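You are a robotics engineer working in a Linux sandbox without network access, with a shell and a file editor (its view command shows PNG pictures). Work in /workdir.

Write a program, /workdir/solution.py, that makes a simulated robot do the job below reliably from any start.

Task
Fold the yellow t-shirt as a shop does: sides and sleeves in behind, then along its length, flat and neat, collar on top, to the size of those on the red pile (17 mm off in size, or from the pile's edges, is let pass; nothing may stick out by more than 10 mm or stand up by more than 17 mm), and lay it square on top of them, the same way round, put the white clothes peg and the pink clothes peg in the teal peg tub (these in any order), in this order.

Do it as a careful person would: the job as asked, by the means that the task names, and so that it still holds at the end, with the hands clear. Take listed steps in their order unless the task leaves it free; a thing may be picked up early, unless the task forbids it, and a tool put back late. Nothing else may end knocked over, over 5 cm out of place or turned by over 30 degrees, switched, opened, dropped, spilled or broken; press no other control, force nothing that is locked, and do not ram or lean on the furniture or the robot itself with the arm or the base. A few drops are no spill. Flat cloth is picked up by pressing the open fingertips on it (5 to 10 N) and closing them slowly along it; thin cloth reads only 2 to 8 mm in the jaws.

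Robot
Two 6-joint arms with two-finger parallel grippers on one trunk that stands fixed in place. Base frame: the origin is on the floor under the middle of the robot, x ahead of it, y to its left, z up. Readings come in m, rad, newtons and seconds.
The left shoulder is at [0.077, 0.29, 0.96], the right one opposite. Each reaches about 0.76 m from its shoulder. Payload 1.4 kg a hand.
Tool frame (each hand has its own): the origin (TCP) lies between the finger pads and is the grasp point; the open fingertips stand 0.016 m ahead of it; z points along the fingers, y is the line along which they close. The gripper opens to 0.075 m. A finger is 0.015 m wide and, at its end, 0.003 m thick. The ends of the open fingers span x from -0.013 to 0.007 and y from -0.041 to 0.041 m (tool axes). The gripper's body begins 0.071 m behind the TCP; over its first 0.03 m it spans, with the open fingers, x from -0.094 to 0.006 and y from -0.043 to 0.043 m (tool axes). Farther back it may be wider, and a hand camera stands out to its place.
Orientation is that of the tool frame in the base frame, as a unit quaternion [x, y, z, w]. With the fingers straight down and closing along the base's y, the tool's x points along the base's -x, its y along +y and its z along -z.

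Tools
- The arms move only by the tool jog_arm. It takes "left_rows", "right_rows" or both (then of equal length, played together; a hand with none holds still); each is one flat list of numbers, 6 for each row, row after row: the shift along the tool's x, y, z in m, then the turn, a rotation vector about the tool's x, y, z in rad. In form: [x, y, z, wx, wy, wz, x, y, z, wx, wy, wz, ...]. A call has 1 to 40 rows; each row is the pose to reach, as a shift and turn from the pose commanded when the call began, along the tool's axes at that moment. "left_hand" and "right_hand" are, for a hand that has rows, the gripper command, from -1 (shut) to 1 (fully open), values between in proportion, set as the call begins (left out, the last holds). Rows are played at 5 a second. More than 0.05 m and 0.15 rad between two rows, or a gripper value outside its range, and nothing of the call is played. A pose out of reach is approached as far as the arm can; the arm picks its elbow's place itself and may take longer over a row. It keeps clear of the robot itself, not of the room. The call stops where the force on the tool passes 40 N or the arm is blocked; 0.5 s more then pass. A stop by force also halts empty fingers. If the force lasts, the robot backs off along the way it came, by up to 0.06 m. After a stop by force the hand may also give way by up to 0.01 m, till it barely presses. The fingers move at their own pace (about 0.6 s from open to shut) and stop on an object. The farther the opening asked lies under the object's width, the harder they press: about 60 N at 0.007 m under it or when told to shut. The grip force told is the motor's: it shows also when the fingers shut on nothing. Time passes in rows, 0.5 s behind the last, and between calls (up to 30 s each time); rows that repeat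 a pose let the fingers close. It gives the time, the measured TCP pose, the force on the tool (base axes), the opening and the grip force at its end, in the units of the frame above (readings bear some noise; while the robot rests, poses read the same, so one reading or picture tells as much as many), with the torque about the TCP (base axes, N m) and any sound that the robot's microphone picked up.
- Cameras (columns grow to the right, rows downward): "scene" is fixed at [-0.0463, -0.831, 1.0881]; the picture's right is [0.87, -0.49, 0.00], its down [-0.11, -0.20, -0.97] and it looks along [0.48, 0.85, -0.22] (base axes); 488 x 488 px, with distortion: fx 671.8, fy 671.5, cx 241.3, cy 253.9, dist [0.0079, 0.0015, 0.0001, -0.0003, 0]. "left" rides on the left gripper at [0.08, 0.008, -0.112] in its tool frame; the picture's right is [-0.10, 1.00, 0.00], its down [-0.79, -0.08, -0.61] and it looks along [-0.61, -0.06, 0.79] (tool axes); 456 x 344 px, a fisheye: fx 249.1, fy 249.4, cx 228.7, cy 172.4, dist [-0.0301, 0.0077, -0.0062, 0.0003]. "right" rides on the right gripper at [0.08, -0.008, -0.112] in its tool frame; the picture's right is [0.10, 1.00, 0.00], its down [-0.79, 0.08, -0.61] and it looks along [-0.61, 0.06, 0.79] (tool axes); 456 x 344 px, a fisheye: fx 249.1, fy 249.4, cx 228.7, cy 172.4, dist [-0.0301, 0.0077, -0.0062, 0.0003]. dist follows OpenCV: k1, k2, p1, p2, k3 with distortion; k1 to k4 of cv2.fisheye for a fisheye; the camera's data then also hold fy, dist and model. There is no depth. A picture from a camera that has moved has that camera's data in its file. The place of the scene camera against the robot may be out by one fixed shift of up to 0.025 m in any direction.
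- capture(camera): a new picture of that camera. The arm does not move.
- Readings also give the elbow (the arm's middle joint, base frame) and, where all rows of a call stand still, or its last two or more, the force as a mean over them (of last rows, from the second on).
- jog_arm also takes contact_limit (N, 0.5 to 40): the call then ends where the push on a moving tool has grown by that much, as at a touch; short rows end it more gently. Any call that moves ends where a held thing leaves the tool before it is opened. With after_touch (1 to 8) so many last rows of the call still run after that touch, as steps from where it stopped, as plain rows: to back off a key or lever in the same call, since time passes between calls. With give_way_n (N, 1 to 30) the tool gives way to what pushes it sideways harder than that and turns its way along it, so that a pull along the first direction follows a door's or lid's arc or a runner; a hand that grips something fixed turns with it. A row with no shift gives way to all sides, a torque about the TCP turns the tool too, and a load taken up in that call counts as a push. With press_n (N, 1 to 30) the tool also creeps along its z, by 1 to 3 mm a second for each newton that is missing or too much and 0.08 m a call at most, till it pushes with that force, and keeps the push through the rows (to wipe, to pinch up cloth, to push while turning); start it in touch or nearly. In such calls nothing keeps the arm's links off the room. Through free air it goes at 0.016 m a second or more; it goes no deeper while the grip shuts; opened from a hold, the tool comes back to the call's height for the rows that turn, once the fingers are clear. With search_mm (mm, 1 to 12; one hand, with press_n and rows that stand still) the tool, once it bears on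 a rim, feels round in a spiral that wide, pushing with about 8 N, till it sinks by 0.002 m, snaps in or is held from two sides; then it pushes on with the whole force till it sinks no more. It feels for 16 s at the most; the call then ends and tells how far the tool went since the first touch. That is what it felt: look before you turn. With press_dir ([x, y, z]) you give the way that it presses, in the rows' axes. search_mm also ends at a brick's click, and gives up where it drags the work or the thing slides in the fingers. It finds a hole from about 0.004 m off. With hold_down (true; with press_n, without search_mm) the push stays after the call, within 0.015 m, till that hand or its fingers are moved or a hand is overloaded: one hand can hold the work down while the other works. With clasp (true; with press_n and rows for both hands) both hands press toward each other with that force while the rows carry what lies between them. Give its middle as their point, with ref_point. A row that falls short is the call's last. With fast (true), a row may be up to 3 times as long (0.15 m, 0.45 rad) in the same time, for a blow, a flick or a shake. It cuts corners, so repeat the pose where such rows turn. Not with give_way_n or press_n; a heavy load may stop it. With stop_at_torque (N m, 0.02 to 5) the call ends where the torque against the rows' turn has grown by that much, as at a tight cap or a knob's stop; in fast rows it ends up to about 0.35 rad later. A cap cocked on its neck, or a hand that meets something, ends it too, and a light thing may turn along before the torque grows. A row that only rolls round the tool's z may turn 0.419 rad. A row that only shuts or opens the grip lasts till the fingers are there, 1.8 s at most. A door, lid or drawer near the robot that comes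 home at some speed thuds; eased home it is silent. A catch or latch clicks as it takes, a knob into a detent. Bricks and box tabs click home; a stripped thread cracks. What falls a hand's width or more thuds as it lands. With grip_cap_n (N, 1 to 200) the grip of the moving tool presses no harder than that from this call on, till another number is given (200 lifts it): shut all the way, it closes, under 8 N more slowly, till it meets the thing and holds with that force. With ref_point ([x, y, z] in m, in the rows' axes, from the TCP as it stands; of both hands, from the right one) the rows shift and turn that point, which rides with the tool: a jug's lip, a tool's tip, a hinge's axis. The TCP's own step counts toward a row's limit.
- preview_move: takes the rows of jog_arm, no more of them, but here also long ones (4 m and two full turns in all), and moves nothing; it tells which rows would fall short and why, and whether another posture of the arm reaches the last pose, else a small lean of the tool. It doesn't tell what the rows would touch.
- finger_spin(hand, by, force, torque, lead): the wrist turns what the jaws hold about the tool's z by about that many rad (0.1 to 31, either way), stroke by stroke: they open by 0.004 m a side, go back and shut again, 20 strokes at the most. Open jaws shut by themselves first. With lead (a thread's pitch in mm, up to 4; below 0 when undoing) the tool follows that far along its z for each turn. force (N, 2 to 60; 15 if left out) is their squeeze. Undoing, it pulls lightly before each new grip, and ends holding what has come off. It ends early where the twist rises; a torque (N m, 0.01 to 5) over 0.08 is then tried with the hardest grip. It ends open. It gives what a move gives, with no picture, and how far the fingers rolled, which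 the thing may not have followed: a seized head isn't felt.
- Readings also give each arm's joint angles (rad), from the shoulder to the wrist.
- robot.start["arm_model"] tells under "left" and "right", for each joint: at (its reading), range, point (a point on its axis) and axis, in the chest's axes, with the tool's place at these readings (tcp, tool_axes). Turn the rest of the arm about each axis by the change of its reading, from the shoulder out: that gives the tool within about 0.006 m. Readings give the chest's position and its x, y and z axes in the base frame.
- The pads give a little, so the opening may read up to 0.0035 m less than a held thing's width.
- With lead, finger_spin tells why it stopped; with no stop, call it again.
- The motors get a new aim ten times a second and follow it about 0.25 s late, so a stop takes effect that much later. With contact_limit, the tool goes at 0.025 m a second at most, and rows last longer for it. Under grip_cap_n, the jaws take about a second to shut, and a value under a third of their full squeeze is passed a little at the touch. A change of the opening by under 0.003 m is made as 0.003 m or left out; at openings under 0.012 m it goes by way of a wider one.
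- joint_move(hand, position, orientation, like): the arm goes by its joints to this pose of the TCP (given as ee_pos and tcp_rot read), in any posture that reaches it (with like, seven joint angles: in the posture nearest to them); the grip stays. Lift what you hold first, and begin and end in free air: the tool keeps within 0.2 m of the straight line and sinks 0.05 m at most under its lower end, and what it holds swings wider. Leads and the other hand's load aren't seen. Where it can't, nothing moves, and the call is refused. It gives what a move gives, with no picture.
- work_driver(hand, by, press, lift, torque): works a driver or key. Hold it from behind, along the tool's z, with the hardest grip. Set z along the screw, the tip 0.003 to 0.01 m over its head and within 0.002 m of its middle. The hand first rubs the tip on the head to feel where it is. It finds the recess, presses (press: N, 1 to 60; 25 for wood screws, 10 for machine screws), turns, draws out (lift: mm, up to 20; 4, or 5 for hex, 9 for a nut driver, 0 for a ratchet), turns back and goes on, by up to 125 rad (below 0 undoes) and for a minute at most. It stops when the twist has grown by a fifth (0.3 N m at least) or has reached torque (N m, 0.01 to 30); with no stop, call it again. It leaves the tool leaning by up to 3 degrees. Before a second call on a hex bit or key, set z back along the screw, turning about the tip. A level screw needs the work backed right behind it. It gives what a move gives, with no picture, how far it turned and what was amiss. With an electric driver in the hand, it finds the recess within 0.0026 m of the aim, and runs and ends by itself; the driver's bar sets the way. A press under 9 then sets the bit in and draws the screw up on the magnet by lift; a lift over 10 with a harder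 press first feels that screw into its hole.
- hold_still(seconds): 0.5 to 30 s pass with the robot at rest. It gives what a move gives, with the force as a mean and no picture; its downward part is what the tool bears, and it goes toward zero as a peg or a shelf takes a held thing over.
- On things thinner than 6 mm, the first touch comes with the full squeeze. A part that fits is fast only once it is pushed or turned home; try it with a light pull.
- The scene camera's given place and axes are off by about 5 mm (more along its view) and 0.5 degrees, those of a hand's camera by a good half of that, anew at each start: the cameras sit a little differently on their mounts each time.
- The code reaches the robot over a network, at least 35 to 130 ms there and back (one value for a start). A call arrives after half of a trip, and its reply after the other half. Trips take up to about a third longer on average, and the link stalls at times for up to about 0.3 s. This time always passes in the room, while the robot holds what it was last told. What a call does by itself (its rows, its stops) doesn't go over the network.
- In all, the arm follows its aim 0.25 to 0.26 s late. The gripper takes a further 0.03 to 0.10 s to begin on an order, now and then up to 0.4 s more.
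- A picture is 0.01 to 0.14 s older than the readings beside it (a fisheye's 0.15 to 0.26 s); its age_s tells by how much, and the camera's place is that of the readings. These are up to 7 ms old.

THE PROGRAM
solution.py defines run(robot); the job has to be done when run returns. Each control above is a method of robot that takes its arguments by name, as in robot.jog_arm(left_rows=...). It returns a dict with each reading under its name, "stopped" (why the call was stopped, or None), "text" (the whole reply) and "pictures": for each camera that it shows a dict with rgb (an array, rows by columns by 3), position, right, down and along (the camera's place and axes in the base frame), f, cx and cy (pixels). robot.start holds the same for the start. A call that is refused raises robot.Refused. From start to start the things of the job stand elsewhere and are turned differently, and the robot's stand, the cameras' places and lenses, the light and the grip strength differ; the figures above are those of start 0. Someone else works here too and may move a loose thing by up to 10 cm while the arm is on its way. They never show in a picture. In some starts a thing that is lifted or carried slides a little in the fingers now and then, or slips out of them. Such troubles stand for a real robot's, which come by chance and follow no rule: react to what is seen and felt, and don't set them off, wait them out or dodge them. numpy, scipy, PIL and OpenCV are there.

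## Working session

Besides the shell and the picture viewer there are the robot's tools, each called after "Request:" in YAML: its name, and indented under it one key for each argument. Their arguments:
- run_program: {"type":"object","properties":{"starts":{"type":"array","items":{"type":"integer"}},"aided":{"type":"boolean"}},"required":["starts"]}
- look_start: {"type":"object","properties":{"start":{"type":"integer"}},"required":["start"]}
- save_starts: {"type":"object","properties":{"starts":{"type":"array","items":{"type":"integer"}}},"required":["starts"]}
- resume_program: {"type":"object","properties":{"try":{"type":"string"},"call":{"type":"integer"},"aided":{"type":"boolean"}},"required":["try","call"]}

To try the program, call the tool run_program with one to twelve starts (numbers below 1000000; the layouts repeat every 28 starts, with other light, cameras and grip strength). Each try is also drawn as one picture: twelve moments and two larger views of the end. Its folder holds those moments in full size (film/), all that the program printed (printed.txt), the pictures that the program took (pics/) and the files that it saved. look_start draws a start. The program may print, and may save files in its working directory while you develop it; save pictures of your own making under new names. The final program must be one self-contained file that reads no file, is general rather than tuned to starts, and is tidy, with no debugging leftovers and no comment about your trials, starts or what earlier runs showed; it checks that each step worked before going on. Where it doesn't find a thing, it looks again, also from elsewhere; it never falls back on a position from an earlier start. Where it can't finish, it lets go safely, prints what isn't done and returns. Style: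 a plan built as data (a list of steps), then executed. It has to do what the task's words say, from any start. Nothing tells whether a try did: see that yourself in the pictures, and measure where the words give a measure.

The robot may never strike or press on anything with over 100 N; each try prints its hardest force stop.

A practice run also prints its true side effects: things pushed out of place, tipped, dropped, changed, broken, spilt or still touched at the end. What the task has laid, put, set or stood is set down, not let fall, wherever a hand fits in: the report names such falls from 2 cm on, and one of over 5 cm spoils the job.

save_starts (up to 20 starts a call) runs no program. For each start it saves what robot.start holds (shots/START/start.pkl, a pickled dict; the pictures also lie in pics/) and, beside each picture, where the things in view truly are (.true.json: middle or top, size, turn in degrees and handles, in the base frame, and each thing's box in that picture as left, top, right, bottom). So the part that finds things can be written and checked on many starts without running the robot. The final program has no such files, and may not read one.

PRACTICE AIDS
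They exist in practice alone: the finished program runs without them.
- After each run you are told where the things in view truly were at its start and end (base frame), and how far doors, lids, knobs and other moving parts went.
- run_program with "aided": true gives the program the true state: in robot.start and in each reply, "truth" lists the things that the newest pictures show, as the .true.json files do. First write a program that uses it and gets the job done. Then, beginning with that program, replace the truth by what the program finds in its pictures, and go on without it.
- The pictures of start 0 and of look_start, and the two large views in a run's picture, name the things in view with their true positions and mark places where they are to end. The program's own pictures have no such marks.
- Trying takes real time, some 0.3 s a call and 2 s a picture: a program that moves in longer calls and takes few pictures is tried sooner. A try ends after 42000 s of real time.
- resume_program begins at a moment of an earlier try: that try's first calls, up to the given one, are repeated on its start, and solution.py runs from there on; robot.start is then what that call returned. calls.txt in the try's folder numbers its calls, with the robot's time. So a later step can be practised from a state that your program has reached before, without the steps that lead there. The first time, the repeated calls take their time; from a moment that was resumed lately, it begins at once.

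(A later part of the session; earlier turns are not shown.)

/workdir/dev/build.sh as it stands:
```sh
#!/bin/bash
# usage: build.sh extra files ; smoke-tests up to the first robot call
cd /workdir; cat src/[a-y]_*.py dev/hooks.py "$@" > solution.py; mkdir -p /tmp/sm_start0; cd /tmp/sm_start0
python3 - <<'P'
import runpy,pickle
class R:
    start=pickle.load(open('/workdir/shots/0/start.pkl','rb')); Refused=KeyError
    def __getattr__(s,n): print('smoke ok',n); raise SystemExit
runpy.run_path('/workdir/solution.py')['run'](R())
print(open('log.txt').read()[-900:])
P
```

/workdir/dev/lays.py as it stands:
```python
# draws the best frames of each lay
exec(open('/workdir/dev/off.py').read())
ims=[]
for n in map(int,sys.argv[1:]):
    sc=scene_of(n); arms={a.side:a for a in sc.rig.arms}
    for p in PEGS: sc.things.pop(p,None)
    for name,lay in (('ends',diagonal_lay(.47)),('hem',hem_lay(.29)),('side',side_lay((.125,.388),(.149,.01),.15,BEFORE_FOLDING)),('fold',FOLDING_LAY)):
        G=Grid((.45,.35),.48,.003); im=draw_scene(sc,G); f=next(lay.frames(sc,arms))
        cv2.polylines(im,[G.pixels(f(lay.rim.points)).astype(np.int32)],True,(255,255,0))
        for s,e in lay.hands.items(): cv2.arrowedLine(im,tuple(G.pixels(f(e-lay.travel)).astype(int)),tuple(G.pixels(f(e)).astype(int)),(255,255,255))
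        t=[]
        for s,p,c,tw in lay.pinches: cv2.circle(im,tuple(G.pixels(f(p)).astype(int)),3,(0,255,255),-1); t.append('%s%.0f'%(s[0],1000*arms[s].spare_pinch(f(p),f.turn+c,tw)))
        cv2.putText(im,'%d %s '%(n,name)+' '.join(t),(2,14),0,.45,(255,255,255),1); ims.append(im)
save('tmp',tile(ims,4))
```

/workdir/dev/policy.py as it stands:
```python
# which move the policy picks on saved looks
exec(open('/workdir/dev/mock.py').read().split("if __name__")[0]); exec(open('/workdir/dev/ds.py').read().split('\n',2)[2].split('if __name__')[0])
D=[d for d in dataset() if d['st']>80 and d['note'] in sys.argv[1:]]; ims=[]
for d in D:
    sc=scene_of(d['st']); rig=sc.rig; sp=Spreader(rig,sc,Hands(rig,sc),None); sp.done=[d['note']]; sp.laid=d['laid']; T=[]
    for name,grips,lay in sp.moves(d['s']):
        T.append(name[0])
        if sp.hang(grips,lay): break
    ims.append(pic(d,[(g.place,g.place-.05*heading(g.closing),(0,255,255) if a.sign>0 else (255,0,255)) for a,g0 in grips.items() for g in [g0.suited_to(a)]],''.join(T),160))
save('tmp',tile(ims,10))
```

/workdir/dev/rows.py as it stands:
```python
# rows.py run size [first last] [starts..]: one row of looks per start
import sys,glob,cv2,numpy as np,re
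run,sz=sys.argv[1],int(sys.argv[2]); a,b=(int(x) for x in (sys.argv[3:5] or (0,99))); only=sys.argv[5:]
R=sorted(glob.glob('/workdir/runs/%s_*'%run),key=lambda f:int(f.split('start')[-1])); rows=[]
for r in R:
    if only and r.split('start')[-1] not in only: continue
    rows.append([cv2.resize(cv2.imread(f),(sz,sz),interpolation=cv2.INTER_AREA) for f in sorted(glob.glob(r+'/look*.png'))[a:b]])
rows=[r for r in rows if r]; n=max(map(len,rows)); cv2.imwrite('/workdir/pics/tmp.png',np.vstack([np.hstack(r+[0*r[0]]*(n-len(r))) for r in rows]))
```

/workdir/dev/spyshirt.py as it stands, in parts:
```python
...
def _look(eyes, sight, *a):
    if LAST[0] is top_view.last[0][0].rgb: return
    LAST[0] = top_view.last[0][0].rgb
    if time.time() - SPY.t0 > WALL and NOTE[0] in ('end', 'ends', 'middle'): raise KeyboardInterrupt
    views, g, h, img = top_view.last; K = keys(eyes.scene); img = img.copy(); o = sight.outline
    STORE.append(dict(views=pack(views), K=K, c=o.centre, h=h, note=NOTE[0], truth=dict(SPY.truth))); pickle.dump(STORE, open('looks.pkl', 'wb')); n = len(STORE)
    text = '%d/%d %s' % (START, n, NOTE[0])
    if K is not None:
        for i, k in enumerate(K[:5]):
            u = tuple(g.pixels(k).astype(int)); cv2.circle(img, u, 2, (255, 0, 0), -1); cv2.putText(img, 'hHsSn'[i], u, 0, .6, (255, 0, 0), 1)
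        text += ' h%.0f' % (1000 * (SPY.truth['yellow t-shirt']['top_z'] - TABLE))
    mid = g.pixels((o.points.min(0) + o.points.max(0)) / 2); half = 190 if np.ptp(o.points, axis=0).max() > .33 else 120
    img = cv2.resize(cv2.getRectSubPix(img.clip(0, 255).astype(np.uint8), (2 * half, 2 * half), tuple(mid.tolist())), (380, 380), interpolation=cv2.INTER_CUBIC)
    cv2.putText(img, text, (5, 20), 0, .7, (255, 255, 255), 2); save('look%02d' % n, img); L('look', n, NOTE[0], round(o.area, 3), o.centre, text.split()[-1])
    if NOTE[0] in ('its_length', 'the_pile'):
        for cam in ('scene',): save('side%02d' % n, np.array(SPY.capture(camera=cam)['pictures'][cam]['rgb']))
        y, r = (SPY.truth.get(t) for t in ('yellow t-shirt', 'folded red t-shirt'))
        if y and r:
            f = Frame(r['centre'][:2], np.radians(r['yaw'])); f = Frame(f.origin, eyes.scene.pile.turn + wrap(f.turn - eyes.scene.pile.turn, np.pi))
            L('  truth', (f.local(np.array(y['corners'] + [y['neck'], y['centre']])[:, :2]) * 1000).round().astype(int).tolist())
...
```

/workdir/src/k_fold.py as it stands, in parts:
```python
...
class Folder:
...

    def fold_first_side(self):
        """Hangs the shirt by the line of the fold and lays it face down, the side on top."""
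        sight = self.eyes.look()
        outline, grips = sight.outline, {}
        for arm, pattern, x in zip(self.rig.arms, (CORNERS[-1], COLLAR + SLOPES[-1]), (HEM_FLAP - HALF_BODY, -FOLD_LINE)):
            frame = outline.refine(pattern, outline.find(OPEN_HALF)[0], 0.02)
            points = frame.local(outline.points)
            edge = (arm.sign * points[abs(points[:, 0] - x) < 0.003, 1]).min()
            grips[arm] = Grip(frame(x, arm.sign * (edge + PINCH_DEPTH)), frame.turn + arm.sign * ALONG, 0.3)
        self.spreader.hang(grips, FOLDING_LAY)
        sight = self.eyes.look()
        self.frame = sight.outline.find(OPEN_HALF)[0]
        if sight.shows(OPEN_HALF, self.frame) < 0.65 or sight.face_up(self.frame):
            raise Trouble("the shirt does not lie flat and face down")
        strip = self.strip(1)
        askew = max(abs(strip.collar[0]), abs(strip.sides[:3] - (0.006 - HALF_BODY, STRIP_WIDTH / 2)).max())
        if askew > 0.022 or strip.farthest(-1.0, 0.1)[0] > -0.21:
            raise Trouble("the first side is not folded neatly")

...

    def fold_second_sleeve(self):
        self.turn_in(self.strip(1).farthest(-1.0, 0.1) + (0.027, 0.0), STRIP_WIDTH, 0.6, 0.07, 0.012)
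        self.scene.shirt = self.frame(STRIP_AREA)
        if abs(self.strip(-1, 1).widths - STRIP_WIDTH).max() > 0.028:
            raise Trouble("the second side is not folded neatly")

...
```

View /workdir/pics/tmp.png

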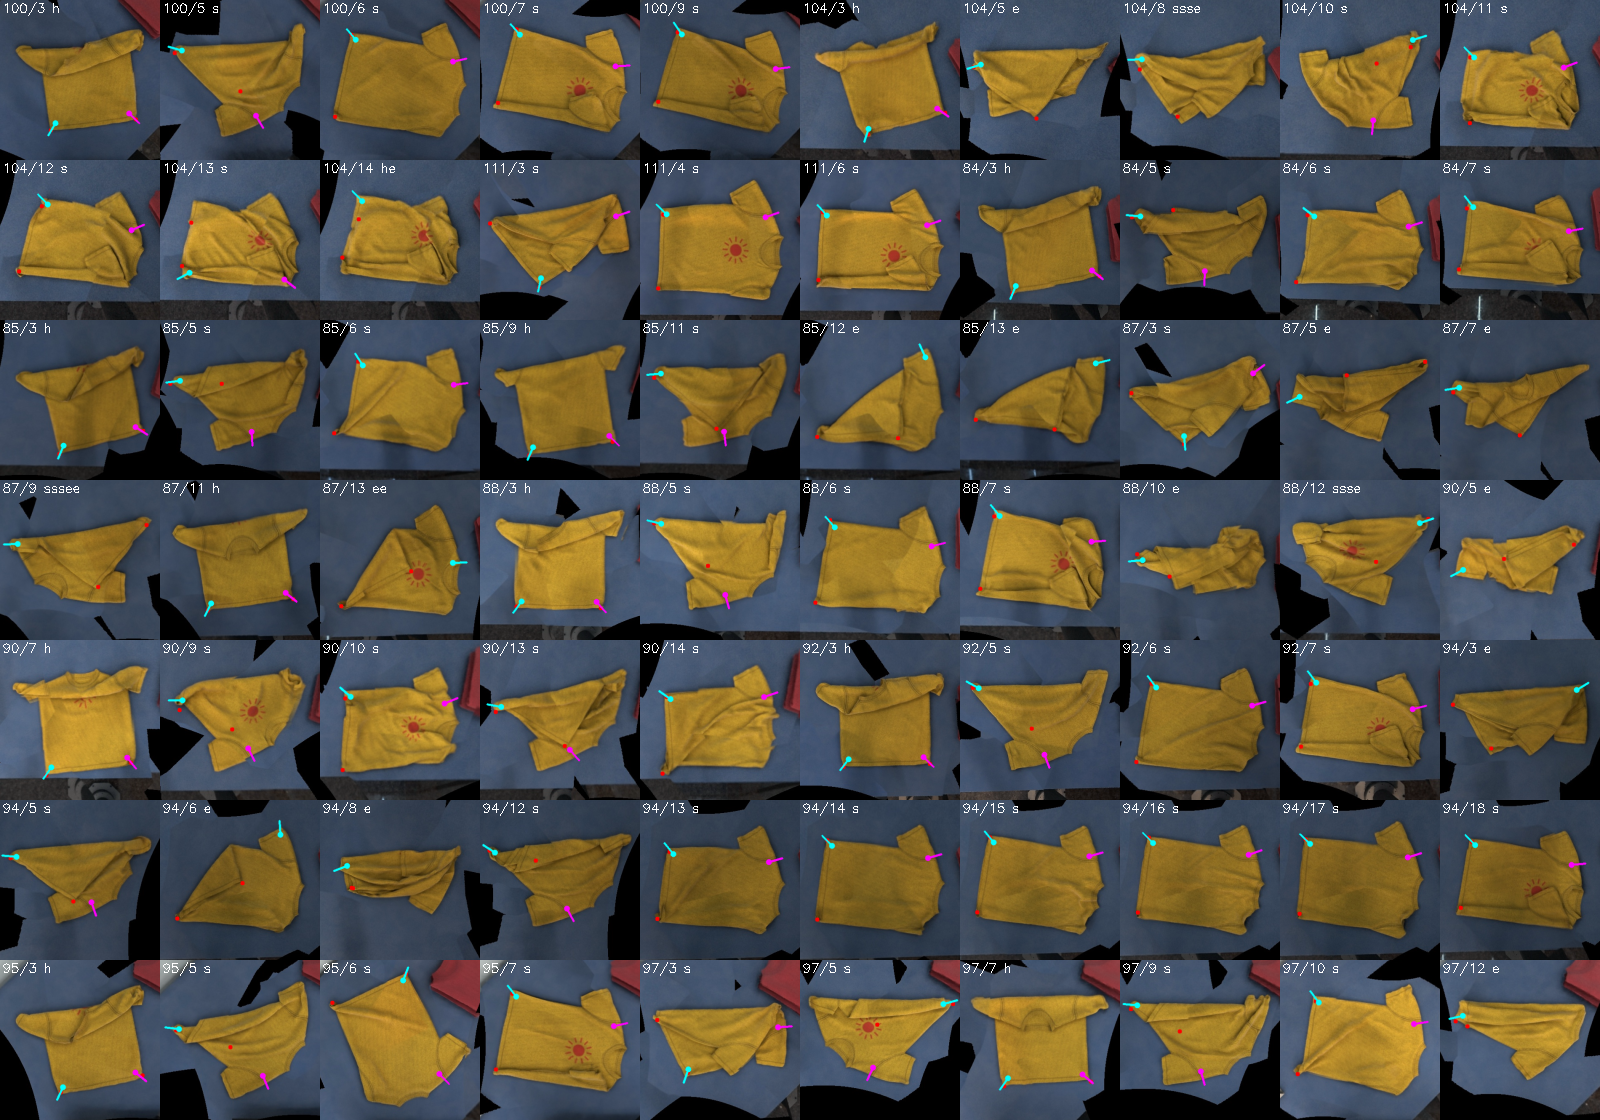

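```bash
cd /workdir && bash dev/build.sh dev/spyon.py dev/spyshirt.py && python3 dev/dry.py 3 8 | tail -3 | cut -c1-200; cat dev/st.sh
```

```text
smoke ok joint_move
KeyError: 'corners'


#!/bin/bash
# one line per start of a run
cd /workdir; date; for r in $(ls -d runs/$1_* | sort -V); do echo "${r#*start}: $(grep -oP '\] look \d+ \K\S+' $r/log.txt | tr '\n' ' ')| $(grep -E 'PRINT|CRASH|Error' $r/log.txt | grep -v 'Not done' | cut -d' ' -f3- | cut -c1-90 | tr '\n' ';') stops $(grep -c '!!' $r/log.txt) $(tail -n1 $r/log.txt | cut -d' ' -f1)"; done
```

Request:
run_program:
  starts: [112,113,114,117,118,119,123,127,128,130,131,136]
  aided: true

```text
start 112: the program ran to its end; ended at 791 s after 488 calls; force stops 0; side effects: none; picture: runs/046_start112/film.png
truly, at the start (base frame, m): yellow t-shirt middle [0.548, 0.274, 0.766], its own corners (two of the hem, then the upper outer ends) [[0.567, 0.274, 0.741], [0.516, 0.317, 0.741], [0.483, 0.343, 0.745], [0.635, 0.227, 0.741]], the middle of its top edge [0.51, 0.382, 0.741], 24% lying open; white clothes peg middle [0.462, 0.08, 0.748], turned -107.0 degrees; teal peg tub top [0.381, -0.233, 0.744], turned -80.0 degrees; pink clothes peg middle [0.395, -0.083, 0.748], turned -4.0 degrees; teal peg tub middle [0.381, -0.233, 0.76], turned -80.0 degrees; folded red t-shirt middle [0.592, -0.113, 0.771], turned -83.0 degrees; folded red t-shirt middle [0.592, -0.105, 0.75], turned -86.0 degrees
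truly, at the end (base frame, m): yellow t-shirt middle [0.472, 0.191, 0.756], its own corners (two of the hem, then the upper outer ends) [[0.482, 0.272, 0.754], [0.508, 0.419, 0.743], [0.571, 0.286, 0.742], [0.38, -0.015, 0.764]], the middle of its top edge [0.431, 0.132, 0.742], 37% lying open; white clothes peg middle [0.62, -0.274, 0.748], turned 152.0 degrees; teal peg tub top [0.378, -0.257, 0.744], turned -88.0 degrees; pink clothes peg middle [0.516, -0.282, 0.748], turned 35.0 degrees; teal peg tub middle [0.378, -0.257, 0.76], turned -88.0 degrees
truly, parts that move: top dark chest of drawers dark drawer slides from 0 (shut) to 313 (open) mm: 0 at the start, 0 to 0 on the way, 0 at the end

start 113: the program ran to its end; ended at 804 s after 458 calls; force stops 0; side effects: none; picture: runs/046_start113/film.png
truly, at the start (base frame, m): yellow t-shirt middle [0.54, 0.334, 0.766], its own corners (two of the hem, then the upper outer ends) [[0.558, 0.327, 0.741], [0.524, 0.385, 0.741], [0.503, 0.421, 0.745], [0.606, 0.26, 0.741]], the middle of its top edge [0.541, 0.449, 0.741], 24% lying open; white clothes peg middle [0.339, 0.044, 0.748], turned 112.0 degrees; teal peg tub top [0.342, -0.218, 0.744], turned -83.0 degrees; pink clothes peg middle [0.394, -0.064, 0.748], turned 43.0 degrees; teal peg tub middle [0.342, -0.218, 0.76], turned -83.0 degrees
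truly, at the end (base frame, m): yellow t-shirt middle [0.615, 0.25, 0.758], its own corners (two of the hem, then the upper outer ends) [[0.608, 0.455, 0.745], [0.558, 0.402, 0.742], [0.682, 0.229, 0.757], [0.609, 0.242, 0.746]], the middle of its top edge [0.61, 0.091, 0.742], 33% lying open; white clothes peg middle [0.449, -0.217, 0.748], turned 126.0 degrees; teal peg tub top [0.342, -0.218, 0.744], turned -83.0 degrees; pink clothes peg middle [0.534, -0.233, 0.748], turned -55.0 degrees; teal peg tub middle [0.342, -0.218, 0.76], turned -83.0 degrees
truly, parts that move: top dark chest of drawers dark drawer slides from 0 (shut) to 313 (open) mm: 0 at the start, 0 to 0 on the way, 0 at the end

start 114: the program ran to its end; ended at 916 s after 580 calls; force stops 0; side effects: none; picture: runs/046_start114/film.png
truly, at the start (base frame, m): yellow t-shirt middle [0.373, 0.488, 0.766], its own corners (two of the hem, then the upper outer ends) [[0.387, 0.5, 0.741], [0.321, 0.497, 0.741], [0.279, 0.494, 0.745], [0.469, 0.513, 0.741]], the middle of its top edge [0.271, 0.54, 0.741], 24% lying open; white clothes peg middle [0.396, 0.236, 0.748], turned -72.0 degrees; teal peg tub top [0.566, -0.006, 0.744], turned -62.0 degrees; pink clothes peg middle [0.519, 0.107, 0.748], turned -178.0 degrees
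truly, at the end (base frame, m): yellow t-shirt middle [0.391, 0.319, 0.759], its own corners (two of the hem, then the upper outer ends) [[0.321, 0.379, 0.761], [0.405, 0.486, 0.752], [0.423, 0.392, 0.741], [0.35, 0.325, 0.765]], the middle of its top edge [0.354, 0.362, 0.769], 27% lying open; white clothes peg middle [0.475, 0.041, 0.748], turned -76.0 degrees; teal peg tub top [0.566, -0.006, 0.744], turned -62.0 degrees; pink clothes peg middle [0.532, 0.093, 0.748], turned -121.0 degrees; folded red t-shirt middle [0.706, 0.219, 0.75], turned -49.0 degrees; folded red t-shirt middle [0.709, 0.209, 0.771], turned -58.0 degrees
truly, parts that move: top dark chest of drawers dark drawer slides from 0 (shut) to 313 (open) mm: 0 at the start, 0 to 0 on the way, 0 at the end

start 117: the program ran to its end; ended at 777 s after 468 calls; force stops 0; side effects: none; picture: runs/046_start117/film.png
truly, at the start (base frame, m): yellow t-shirt middle [0.381, 0.432, 0.766], its own corners (two of the hem, then the upper outer ends) [[0.4, 0.437, 0.741], [0.339, 0.465, 0.741], [0.3, 0.481, 0.745], [0.478, 0.411, 0.741]], the middle of its top edge [0.315, 0.526, 0.741], 24% lying open; white clothes peg middle [0.443, 0.189, 0.748], turned 49.0 degrees; teal peg tub top [0.614, 0.092, 0.744], turned -63.0 degrees; pink clothes peg middle [0.523, 0.15, 0.748], turned 42.0 degrees; teal peg tub middle [0.614, 0.092, 0.76], turned -63.0 degrees
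truly, at the end (base frame, m): yellow t-shirt middle [0.415, 0.399, 0.746], its own corners (two of the hem, then the upper outer ends) [[0.574, 0.184, 0.742], [0.332, 0.342, 0.741], [0.461, 0.662, 0.748], [0.259, 0.24, 0.737]], the middle of its top edge [0.286, 0.496, 0.743], 66% lying open; white clothes peg middle [0.526, 0.063, 0.748], turned -20.0 degrees; teal peg tub top [0.616, 0.088, 0.744], turned -63.0 degrees; pink clothes peg middle [0.575, 0.007, 0.748], turned -7.0 degrees; folded red t-shirt middle [0.712, 0.317, 0.771], turned -36.0 degrees; folded red t-shirt middle [0.705, 0.323, 0.75], turned -38.0 degrees

start 118: the program ran to its end; ended at 794 s after 486 calls; force stops 0; side effects: none; picture: runs/046_start118/film.png
truly, at the start (base frame, m): yellow t-shirt middle [0.684, 0.153, 0.766], its own corners (two of the hem, then the upper outer ends) [[0.701, 0.146, 0.741], [0.67, 0.205, 0.741], [0.649, 0.242, 0.745], [0.746, 0.077, 0.741]], the middle of its top edge [0.688, 0.268, 0.741], 24% lying open; white clothes peg middle [0.435, -0.135, 0.748], turned -66.0 degrees; teal peg tub top [0.437, -0.352, 0.744], turned -99.0 degrees; pink clothes peg middle [0.424, -0.228, 0.748], turned 3.0 degrees; teal peg tub middle [0.437, -0.352, 0.76], turned -99.0 degrees; folded red t-shirt middle [0.695, -0.279, 0.771], turned -102.0 degrees; folded red t-shirt middle [0.693, -0.278, 0.75], turned -105.0 degrees
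truly, at the end (base frame, m): yellow t-shirt middle [0.654, 0.11, 0.748], its own corners (two of the hem, then the upper outer ends) [[0.777, -0.091, 0.768], [0.54, 0.007, 0.744], [0.613, 0.313, 0.749], [0.488, 0.022, 0.745]], the middle of its top edge [0.602, 0.252, 0.742], 54% lying open; white clothes peg middle [0.534, -0.398, 0.748], turned -43.0 degrees; teal peg tub top [0.437, -0.352, 0.744], turned -99.0 degrees; pink clothes peg middle [0.605, -0.401, 0.748], turned -31.0 degrees; brass oil cup middle [0.47, 0.625, 0.758], turned 180.0 degrees; teal peg tub middle [0.437, -0.352, 0.76], turned -99.0 degrees
truly, parts that move: top dark chest of drawers dark drawer slides from 0 (shut) to 313 (open) mm: 0 at the start, 0 to 0 on the way, 0 at the end

start 119: the program ran to its end; ended at 818 s after 497 calls; force stops 0; side effects: none; picture: runs/046_start119/film.png
truly, at the start (base frame, m): yellow t-shirt middle [0.452, 0.19, 0.766], its own corners (two of the hem, then the upper outer ends) [[0.468, 0.18, 0.741], [0.448, 0.244, 0.741], [0.436, 0.284, 0.745], [0.499, 0.104, 0.741]], the middle of its top edge [0.479, 0.302, 0.741], 24% lying open; white clothes peg middle [0.316, -0.075, 0.748], turned -134.0 degrees; teal peg tub top [0.362, -0.295, 0.744], turned -178.0 degrees; pink clothes peg middle [0.343, -0.173, 0.748], turned -145.0 degrees; teal peg tub middle [0.362, -0.295, 0.76], turned -178.0 degrees; folded red t-shirt middle [0.583, -0.134, 0.771], turned -107.0 degrees; folded red t-shirt middle [0.582, -0.13, 0.75], turned -109.0 degrees
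truly, at the end (base frame, m): yellow t-shirt middle [0.429, 0.145, 0.755], its own corners (two of the hem, then the upper outer ends) [[0.52, 0.314, 0.742], [0.458, 0.308, 0.742], [0.493, 0.075, 0.764], [0.383, 0.171, 0.748]], the middle of its top edge [0.318, -0.041, 0.742], 42% lying open; white clothes peg middle [0.513, -0.314, 0.748], turned -154.0 degrees; teal peg tub top [0.362, -0.295, 0.744], turned -178.0 degrees; pink clothes peg middle [0.343, -0.173, 0.748], turned -145.0 degrees; brass oil cup middle [0.37, 0.675, 0.758], turned 180.0 degrees; teal peg tub middle [0.362, -0.295, 0.76], turned -178.0 degrees

start 123: the program ran to its end; ended at 775 s after 489 calls; force stops 0; side effects: none; picture: runs/046_start123/film.png
truly, at the start (base frame, m): yellow t-shirt middle [0.405, 0.173, 0.766], its own corners (two of the hem, then the upper outer ends) [[0.424, 0.173, 0.741], [0.371, 0.213, 0.741], [0.336, 0.238, 0.745], [0.495, 0.13, 0.741]], the middle of its top edge [0.36, 0.278, 0.741], 24% lying open; white clothes peg middle [0.467, -0.072, 0.748], turned -18.0 degrees; teal peg tub top [0.61, -0.262, 0.744], turned -37.0 degrees; pink clothes peg middle [0.514, -0.182, 0.748], turned 21.0 degrees
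truly, at the end (base frame, m): yellow t-shirt middle [0.649, 0.025, 0.796], its own corners (two of the hem, then the upper outer ends) [[0.705, 0.129, 0.788], [0.757, 0.075, 0.8], [0.618, 0.015, 0.791], [0.661, 0.055, 0.793]], the middle of its top edge [0.686, 0.115, 0.796], 27% lying open; white clothes peg middle [0.577, -0.111, 0.748], turned -15.0 degrees; teal peg tub top [0.61, -0.262, 0.744], turned -37.0 degrees; pink clothes peg middle [0.514, -0.182, 0.748], turned 21.0 degrees; folded red t-shirt middle [0.669, 0.063, 0.771], turned -31.0 degrees; folded red t-shirt middle [0.662, 0.069, 0.75], turned -33.0 degrees; teal peg tub middle [0.61, -0.262, 0.76], turned -37.0 degrees

start 127: the program ran to its end; ended at 770 s after 469 calls; force stops 0; side effects: none; picture: runs/046_start127/film.png
truly, at the start (base frame, m): yellow t-shirt middle [0.419, 0.421, 0.766], its own corners (two of the hem, then the upper outer ends) [[0.437, 0.424, 0.741], [0.38, 0.457, 0.741], [0.343, 0.478, 0.745], [0.512, 0.389, 0.741]], the middle of its top edge [0.362, 0.521, 0.741], 24% lying open; white clothes peg middle [0.438, 0.174, 0.748], turned 68.0 degrees; teal peg tub top [0.584, 0.007, 0.744], turned -32.0 degrees; pink clothes peg middle [0.527, 0.086, 0.748], turned 32.0 degrees; teal peg tub middle [0.584, 0.007, 0.76], turned -32.0 degrees; folded red t-shirt middle [0.621, 0.283, 0.771], turned -68.0 degrees; folded red t-shirt middle [0.613, 0.288, 0.75], turned -71.0 degrees
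truly, at the end (base frame, m): yellow t-shirt middle [0.479, 0.317, 0.757], its own corners (two of the hem, then the upper outer ends) [[0.467, 0.573, 0.742], [0.673, 0.412, 0.753], [0.62, 0.161, 0.751], [0.387, 0.248, 0.743]], the middle of its top edge [0.382, 0.16, 0.742], 78% lying open; white clothes peg middle [0.62, 0.135, 0.748], turned -12.0 degrees; teal peg tub top [0.584, 0.007, 0.744], turned -32.0 degrees; pink clothes peg middle [0.523, 0.088, 0.748], turned 47.0 degrees; folded red t-shirt middle [0.618, 0.284, 0.771], turned -71.0 degrees; folded red t-shirt middle [0.613, 0.288, 0.75], turned -71.0 degrees

start 128: the program ran to its end; ended at 814 s after 501 calls; force stops 0; side effects: none; picture: runs/046_start128/film.png
truly, at the start (base frame, m): yellow t-shirt middle [0.414, 0.307, 0.766], its own corners (two of the hem, then the upper outer ends) [[0.43, 0.316, 0.741], [0.364, 0.327, 0.741], [0.323, 0.334, 0.745], [0.512, 0.311, 0.741]], the middle of its top edge [0.325, 0.381, 0.741], 24% lying open; white clothes peg middle [0.463, 0.005, 0.748], turned -65.0 degrees; pink clothes peg middle [0.491, -0.089, 0.748], turned 30.0 degrees
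truly, at the end (base frame, m): yellow t-shirt middle [0.418, 0.285, 0.751], its own corners (two of the hem, then the upper outer ends) [[0.485, 0.365, 0.76], [0.342, 0.508, 0.75], [0.429, 0.467, 0.743], [0.416, 0.024, 0.756]], the middle of its top edge [0.359, 0.227, 0.742], 44% lying open; white clothes peg middle [0.628, -0.09, 0.748], turned 1.0 degrees; teal peg tub top [0.614, -0.2, 0.744], turned -18.0 degrees; pink clothes peg middle [0.513, -0.139, 0.748], turned 99.0 degrees; folded red t-shirt middle [0.732, 0.037, 0.771], turned -48.0 degrees; folded red t-shirt middle [0.731, 0.036, 0.75], turned -50.0 degrees

start 130: the program ran to its end; ended at 738 s after 436 calls; force stops 0; side effects: none; picture: runs/046_start130/film.png
truly, at the start (base frame, m): yellow t-shirt middle [0.338, 0.479, 0.766], its own corners (two of the hem, then the upper outer ends) [[0.353, 0.49, 0.741], [0.286, 0.493, 0.741], [0.244, 0.495, 0.745], [0.435, 0.494, 0.741]], the middle of its top edge [0.241, 0.542, 0.741], 24% lying open; white clothes peg middle [0.392, 0.259, 0.748], turned 38.0 degrees; teal peg tub top [0.581, 0.101, 0.744], turned -46.0 degrees; pink clothes peg middle [0.45, 0.173, 0.748], turned 13.0 degrees; folded red t-shirt middle [0.627, 0.361, 0.771], turned -31.0 degrees; teal peg tub middle [0.581, 0.101, 0.76], turned -46.0 degrees; folded red t-shirt middle [0.62, 0.367, 0.75], turned -34.0 degrees
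truly, at the end (base frame, m): yellow t-shirt middle [0.37, 0.398, 0.746], its own corners (two of the hem, then the upper outer ends) [[0.552, 0.235, 0.762], [0.404, 0.463, 0.768], [0.388, 0.668, 0.749], [0.255, 0.236, 0.702]], the middle of its top edge [0.22, 0.47, 0.742], 66% lying open; white clothes peg middle [0.659, 0.159, 0.748], turned -22.0 degrees; teal peg tub top [0.581, 0.101, 0.744], turned -46.0 degrees; pink clothes peg middle [0.442, 0.173, 0.748], turned 20.0 degrees; folded red t-shirt middle [0.62, 0.367, 0.75], turned -34.0 degrees; folded red t-shirt middle [0.634, 0.354, 0.771], turned -22.0 degrees

start 131: the program ran to its end; ended at 859 s after 497 calls; force stops 0; side effects: none; picture: runs/046_start131/film.png
truly, at the start (base frame, m): yellow t-shirt middle [0.507, 0.124, 0.766], its own corners (two of the hem, then the upper outer ends) [[0.524, 0.114, 0.741], [0.5, 0.177, 0.741], [0.484, 0.216, 0.745], [0.56, 0.04, 0.741]], the middle of its top edge [0.526, 0.237, 0.741], 24% lying open; white clothes peg middle [0.449, -0.034, 0.748], turned -68.0 degrees; teal peg tub top [0.391, -0.316, 0.744], turned -99.0 degrees; pink clothes peg middle [0.413, -0.115, 0.748], turned -11.0 degrees; teal peg tub middle [0.391, -0.316, 0.76], turned -99.0 degrees; folded red t-shirt middle [0.614, -0.225, 0.771], turned -67.0 degrees; folded red t-shirt middle [0.611, -0.223, 0.75], turned -69.0 degrees
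truly, at the end (base frame, m): yellow t-shirt middle [0.462, 0.078, 0.757], its own corners (two of the hem, then the upper outer ends) [[0.53, 0.169, 0.751], [0.49, 0.207, 0.747], [0.442, 0.16, 0.749], [0.457, -0.007, 0.741]], the middle of its top edge [0.377, -0.03, 0.774], 39% lying open; white clothes peg middle [0.481, -0.344, 0.748], turned -33.0 degrees; teal peg tub top [0.391, -0.316, 0.744], turned -99.0 degrees; pink clothes peg middle [0.682, -0.353, 0.748], turned -18.0 degrees; folded red t-shirt middle [0.614, -0.225, 0.771], turned -67.0 degrees; folded red t-shirt middle [0.611, -0.223, 0.75], turned -69.0 degrees; teal peg tub middle [0.391, -0.316, 0.76], turned -99.0 degrees
truly, parts that move: top dark chest of drawers dark drawer slides from 0 (shut) to 313 (open) mm: 0 at the start, 0 to 0 on the way, 0 at the end

start 136: the program ran to its end; ended at 901 s after 504 calls; force stops 0; side effects: none; picture: runs/046_start136/film.png
truly, at the start (base frame, m): yellow t-shirt middle [0.603, 0.07, 0.766], its own corners (two of the hem, then the upper outer ends) [[0.622, 0.071, 0.741], [0.568, 0.11, 0.741], [0.533, 0.134, 0.745], [0.693, 0.029, 0.741]], the middle of its top edge [0.556, 0.175, 0.741], 24% lying open; white clothes peg middle [0.494, -0.101, 0.748], turned -68.0 degrees; teal peg tub top [0.454, -0.288, 0.744], turned -66.0 degrees; pink clothes peg middle [0.418, -0.145, 0.748], turned 150.0 degrees; teal peg tub middle [0.454, -0.288, 0.76], turned -66.0 degrees; folded red t-shirt middle [0.678, -0.182, 0.771], turned -100.0 degrees; folded red t-shirt middle [0.676, -0.183, 0.75], turned -103.0 degrees
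truly, at the end (base frame, m): yellow t-shirt middle [0.474, 0.054, 0.759], its own corners (two of the hem, then the upper outer ends) [[0.553, 0.132, 0.749], [0.528, 0.131, 0.761], [0.427, -0.14, 0.762], [0.463, 0.189, 0.741]], the middle of its top edge [0.365, 0.029, 0.744], 39% lying open; white clothes peg middle [0.579, -0.366, 0.748], turned -144.0 degrees; teal peg tub top [0.454, -0.288, 0.744], turned -66.0 degrees; pink clothes peg middle [0.381, -0.38, 0.748], turned 149.0 degrees; teal peg tub middle [0.454, -0.288, 0.76], turned -66.0 degrees; folded red t-shirt middle [0.678, -0.182, 0.771], turned -100.0 degrees; folded red t-shirt middle [0.676, -0.183, 0.75], turned -103.0 degrees
```

```bash
cd /workdir && bash dev/st.sh 046 | sed 's/the_shirt //; s/first_side/F/g; s/second_sleeve/G/g; s/its_length/H/g; s/the_pile/P/g' | cut -c1-330; python3 dev/rows.py 046 106 2 16
```

```text
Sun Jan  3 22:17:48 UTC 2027
112: end ends hem side side F G G H P P P P P middle end ends end ends side side side side | lay it on the pile: the folded shirt does not lie square on the pile;wall; stops 0 [3537|791|c488]
113: end ends hem end ends end ends end ends end ends end ends end ends end ends end ends end | wall; stops 0 [3408|804|c458]
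114: end ends hem side side F G G H P P P P P middle end end end ends side side side F G G H P P P P P | lay it on the pile: the folded shirt does not lie square on the pile;lay it on the pile: the folded shirt does not lie square on the pile;wall; stops 0 [4499|916|c580]
117: end ends hem side side side side end ends side end ends end ends end ends end ends end | wall; stops 0 [3361|776|c468]
118: end ends side F G G H end end ends hem side side side end ends hem side end ends end | fold it along its length: the folded shirt is not of the pile's size;wall; stops 0 [3392|794|c486]
119: end ends hem side side side side F side side side end ends side side side side end ends side F | fold in the first side: the first side is not folded neatly;fold in the first side: the shirt does not lie flat and face down;wall; stops 0 [3392|818|c497]
123: end end end end ends side end ends side side F G G H H P P P P P end end end end end | fold it along its length: the fingers did not get hold of the shirt;lay it on the pile: the folded shirt does not lie square on the pile;wall; stops 0 [3333|775|c489]
127: end ends hem side side F side side end ends end end ends end ends end ends side side side side | fold in the first side: the shirt does not lie flat and face down;wall; stops 0 [3463|770|c469]
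128: end ends hem side side side F G G H P P P P P end end ends end ends side side side side | lay it on the pile: the folded shirt is not of the pile's size;wall; stops 0 [3764|814|c501]
130: end end end ends side end ends side end ends end ends end ends end ends side end | wall; stops 0 [3337|738|c436]
131: end ends hem side hem side side side side end ends end ends end ends end ends end ends end | wall; stops 0 [3348|859|c497]
136: end ends side side side side end ends end ends end ends end ends end ends end end end ends end | wall; stops 0 [3415|901|c504]
```

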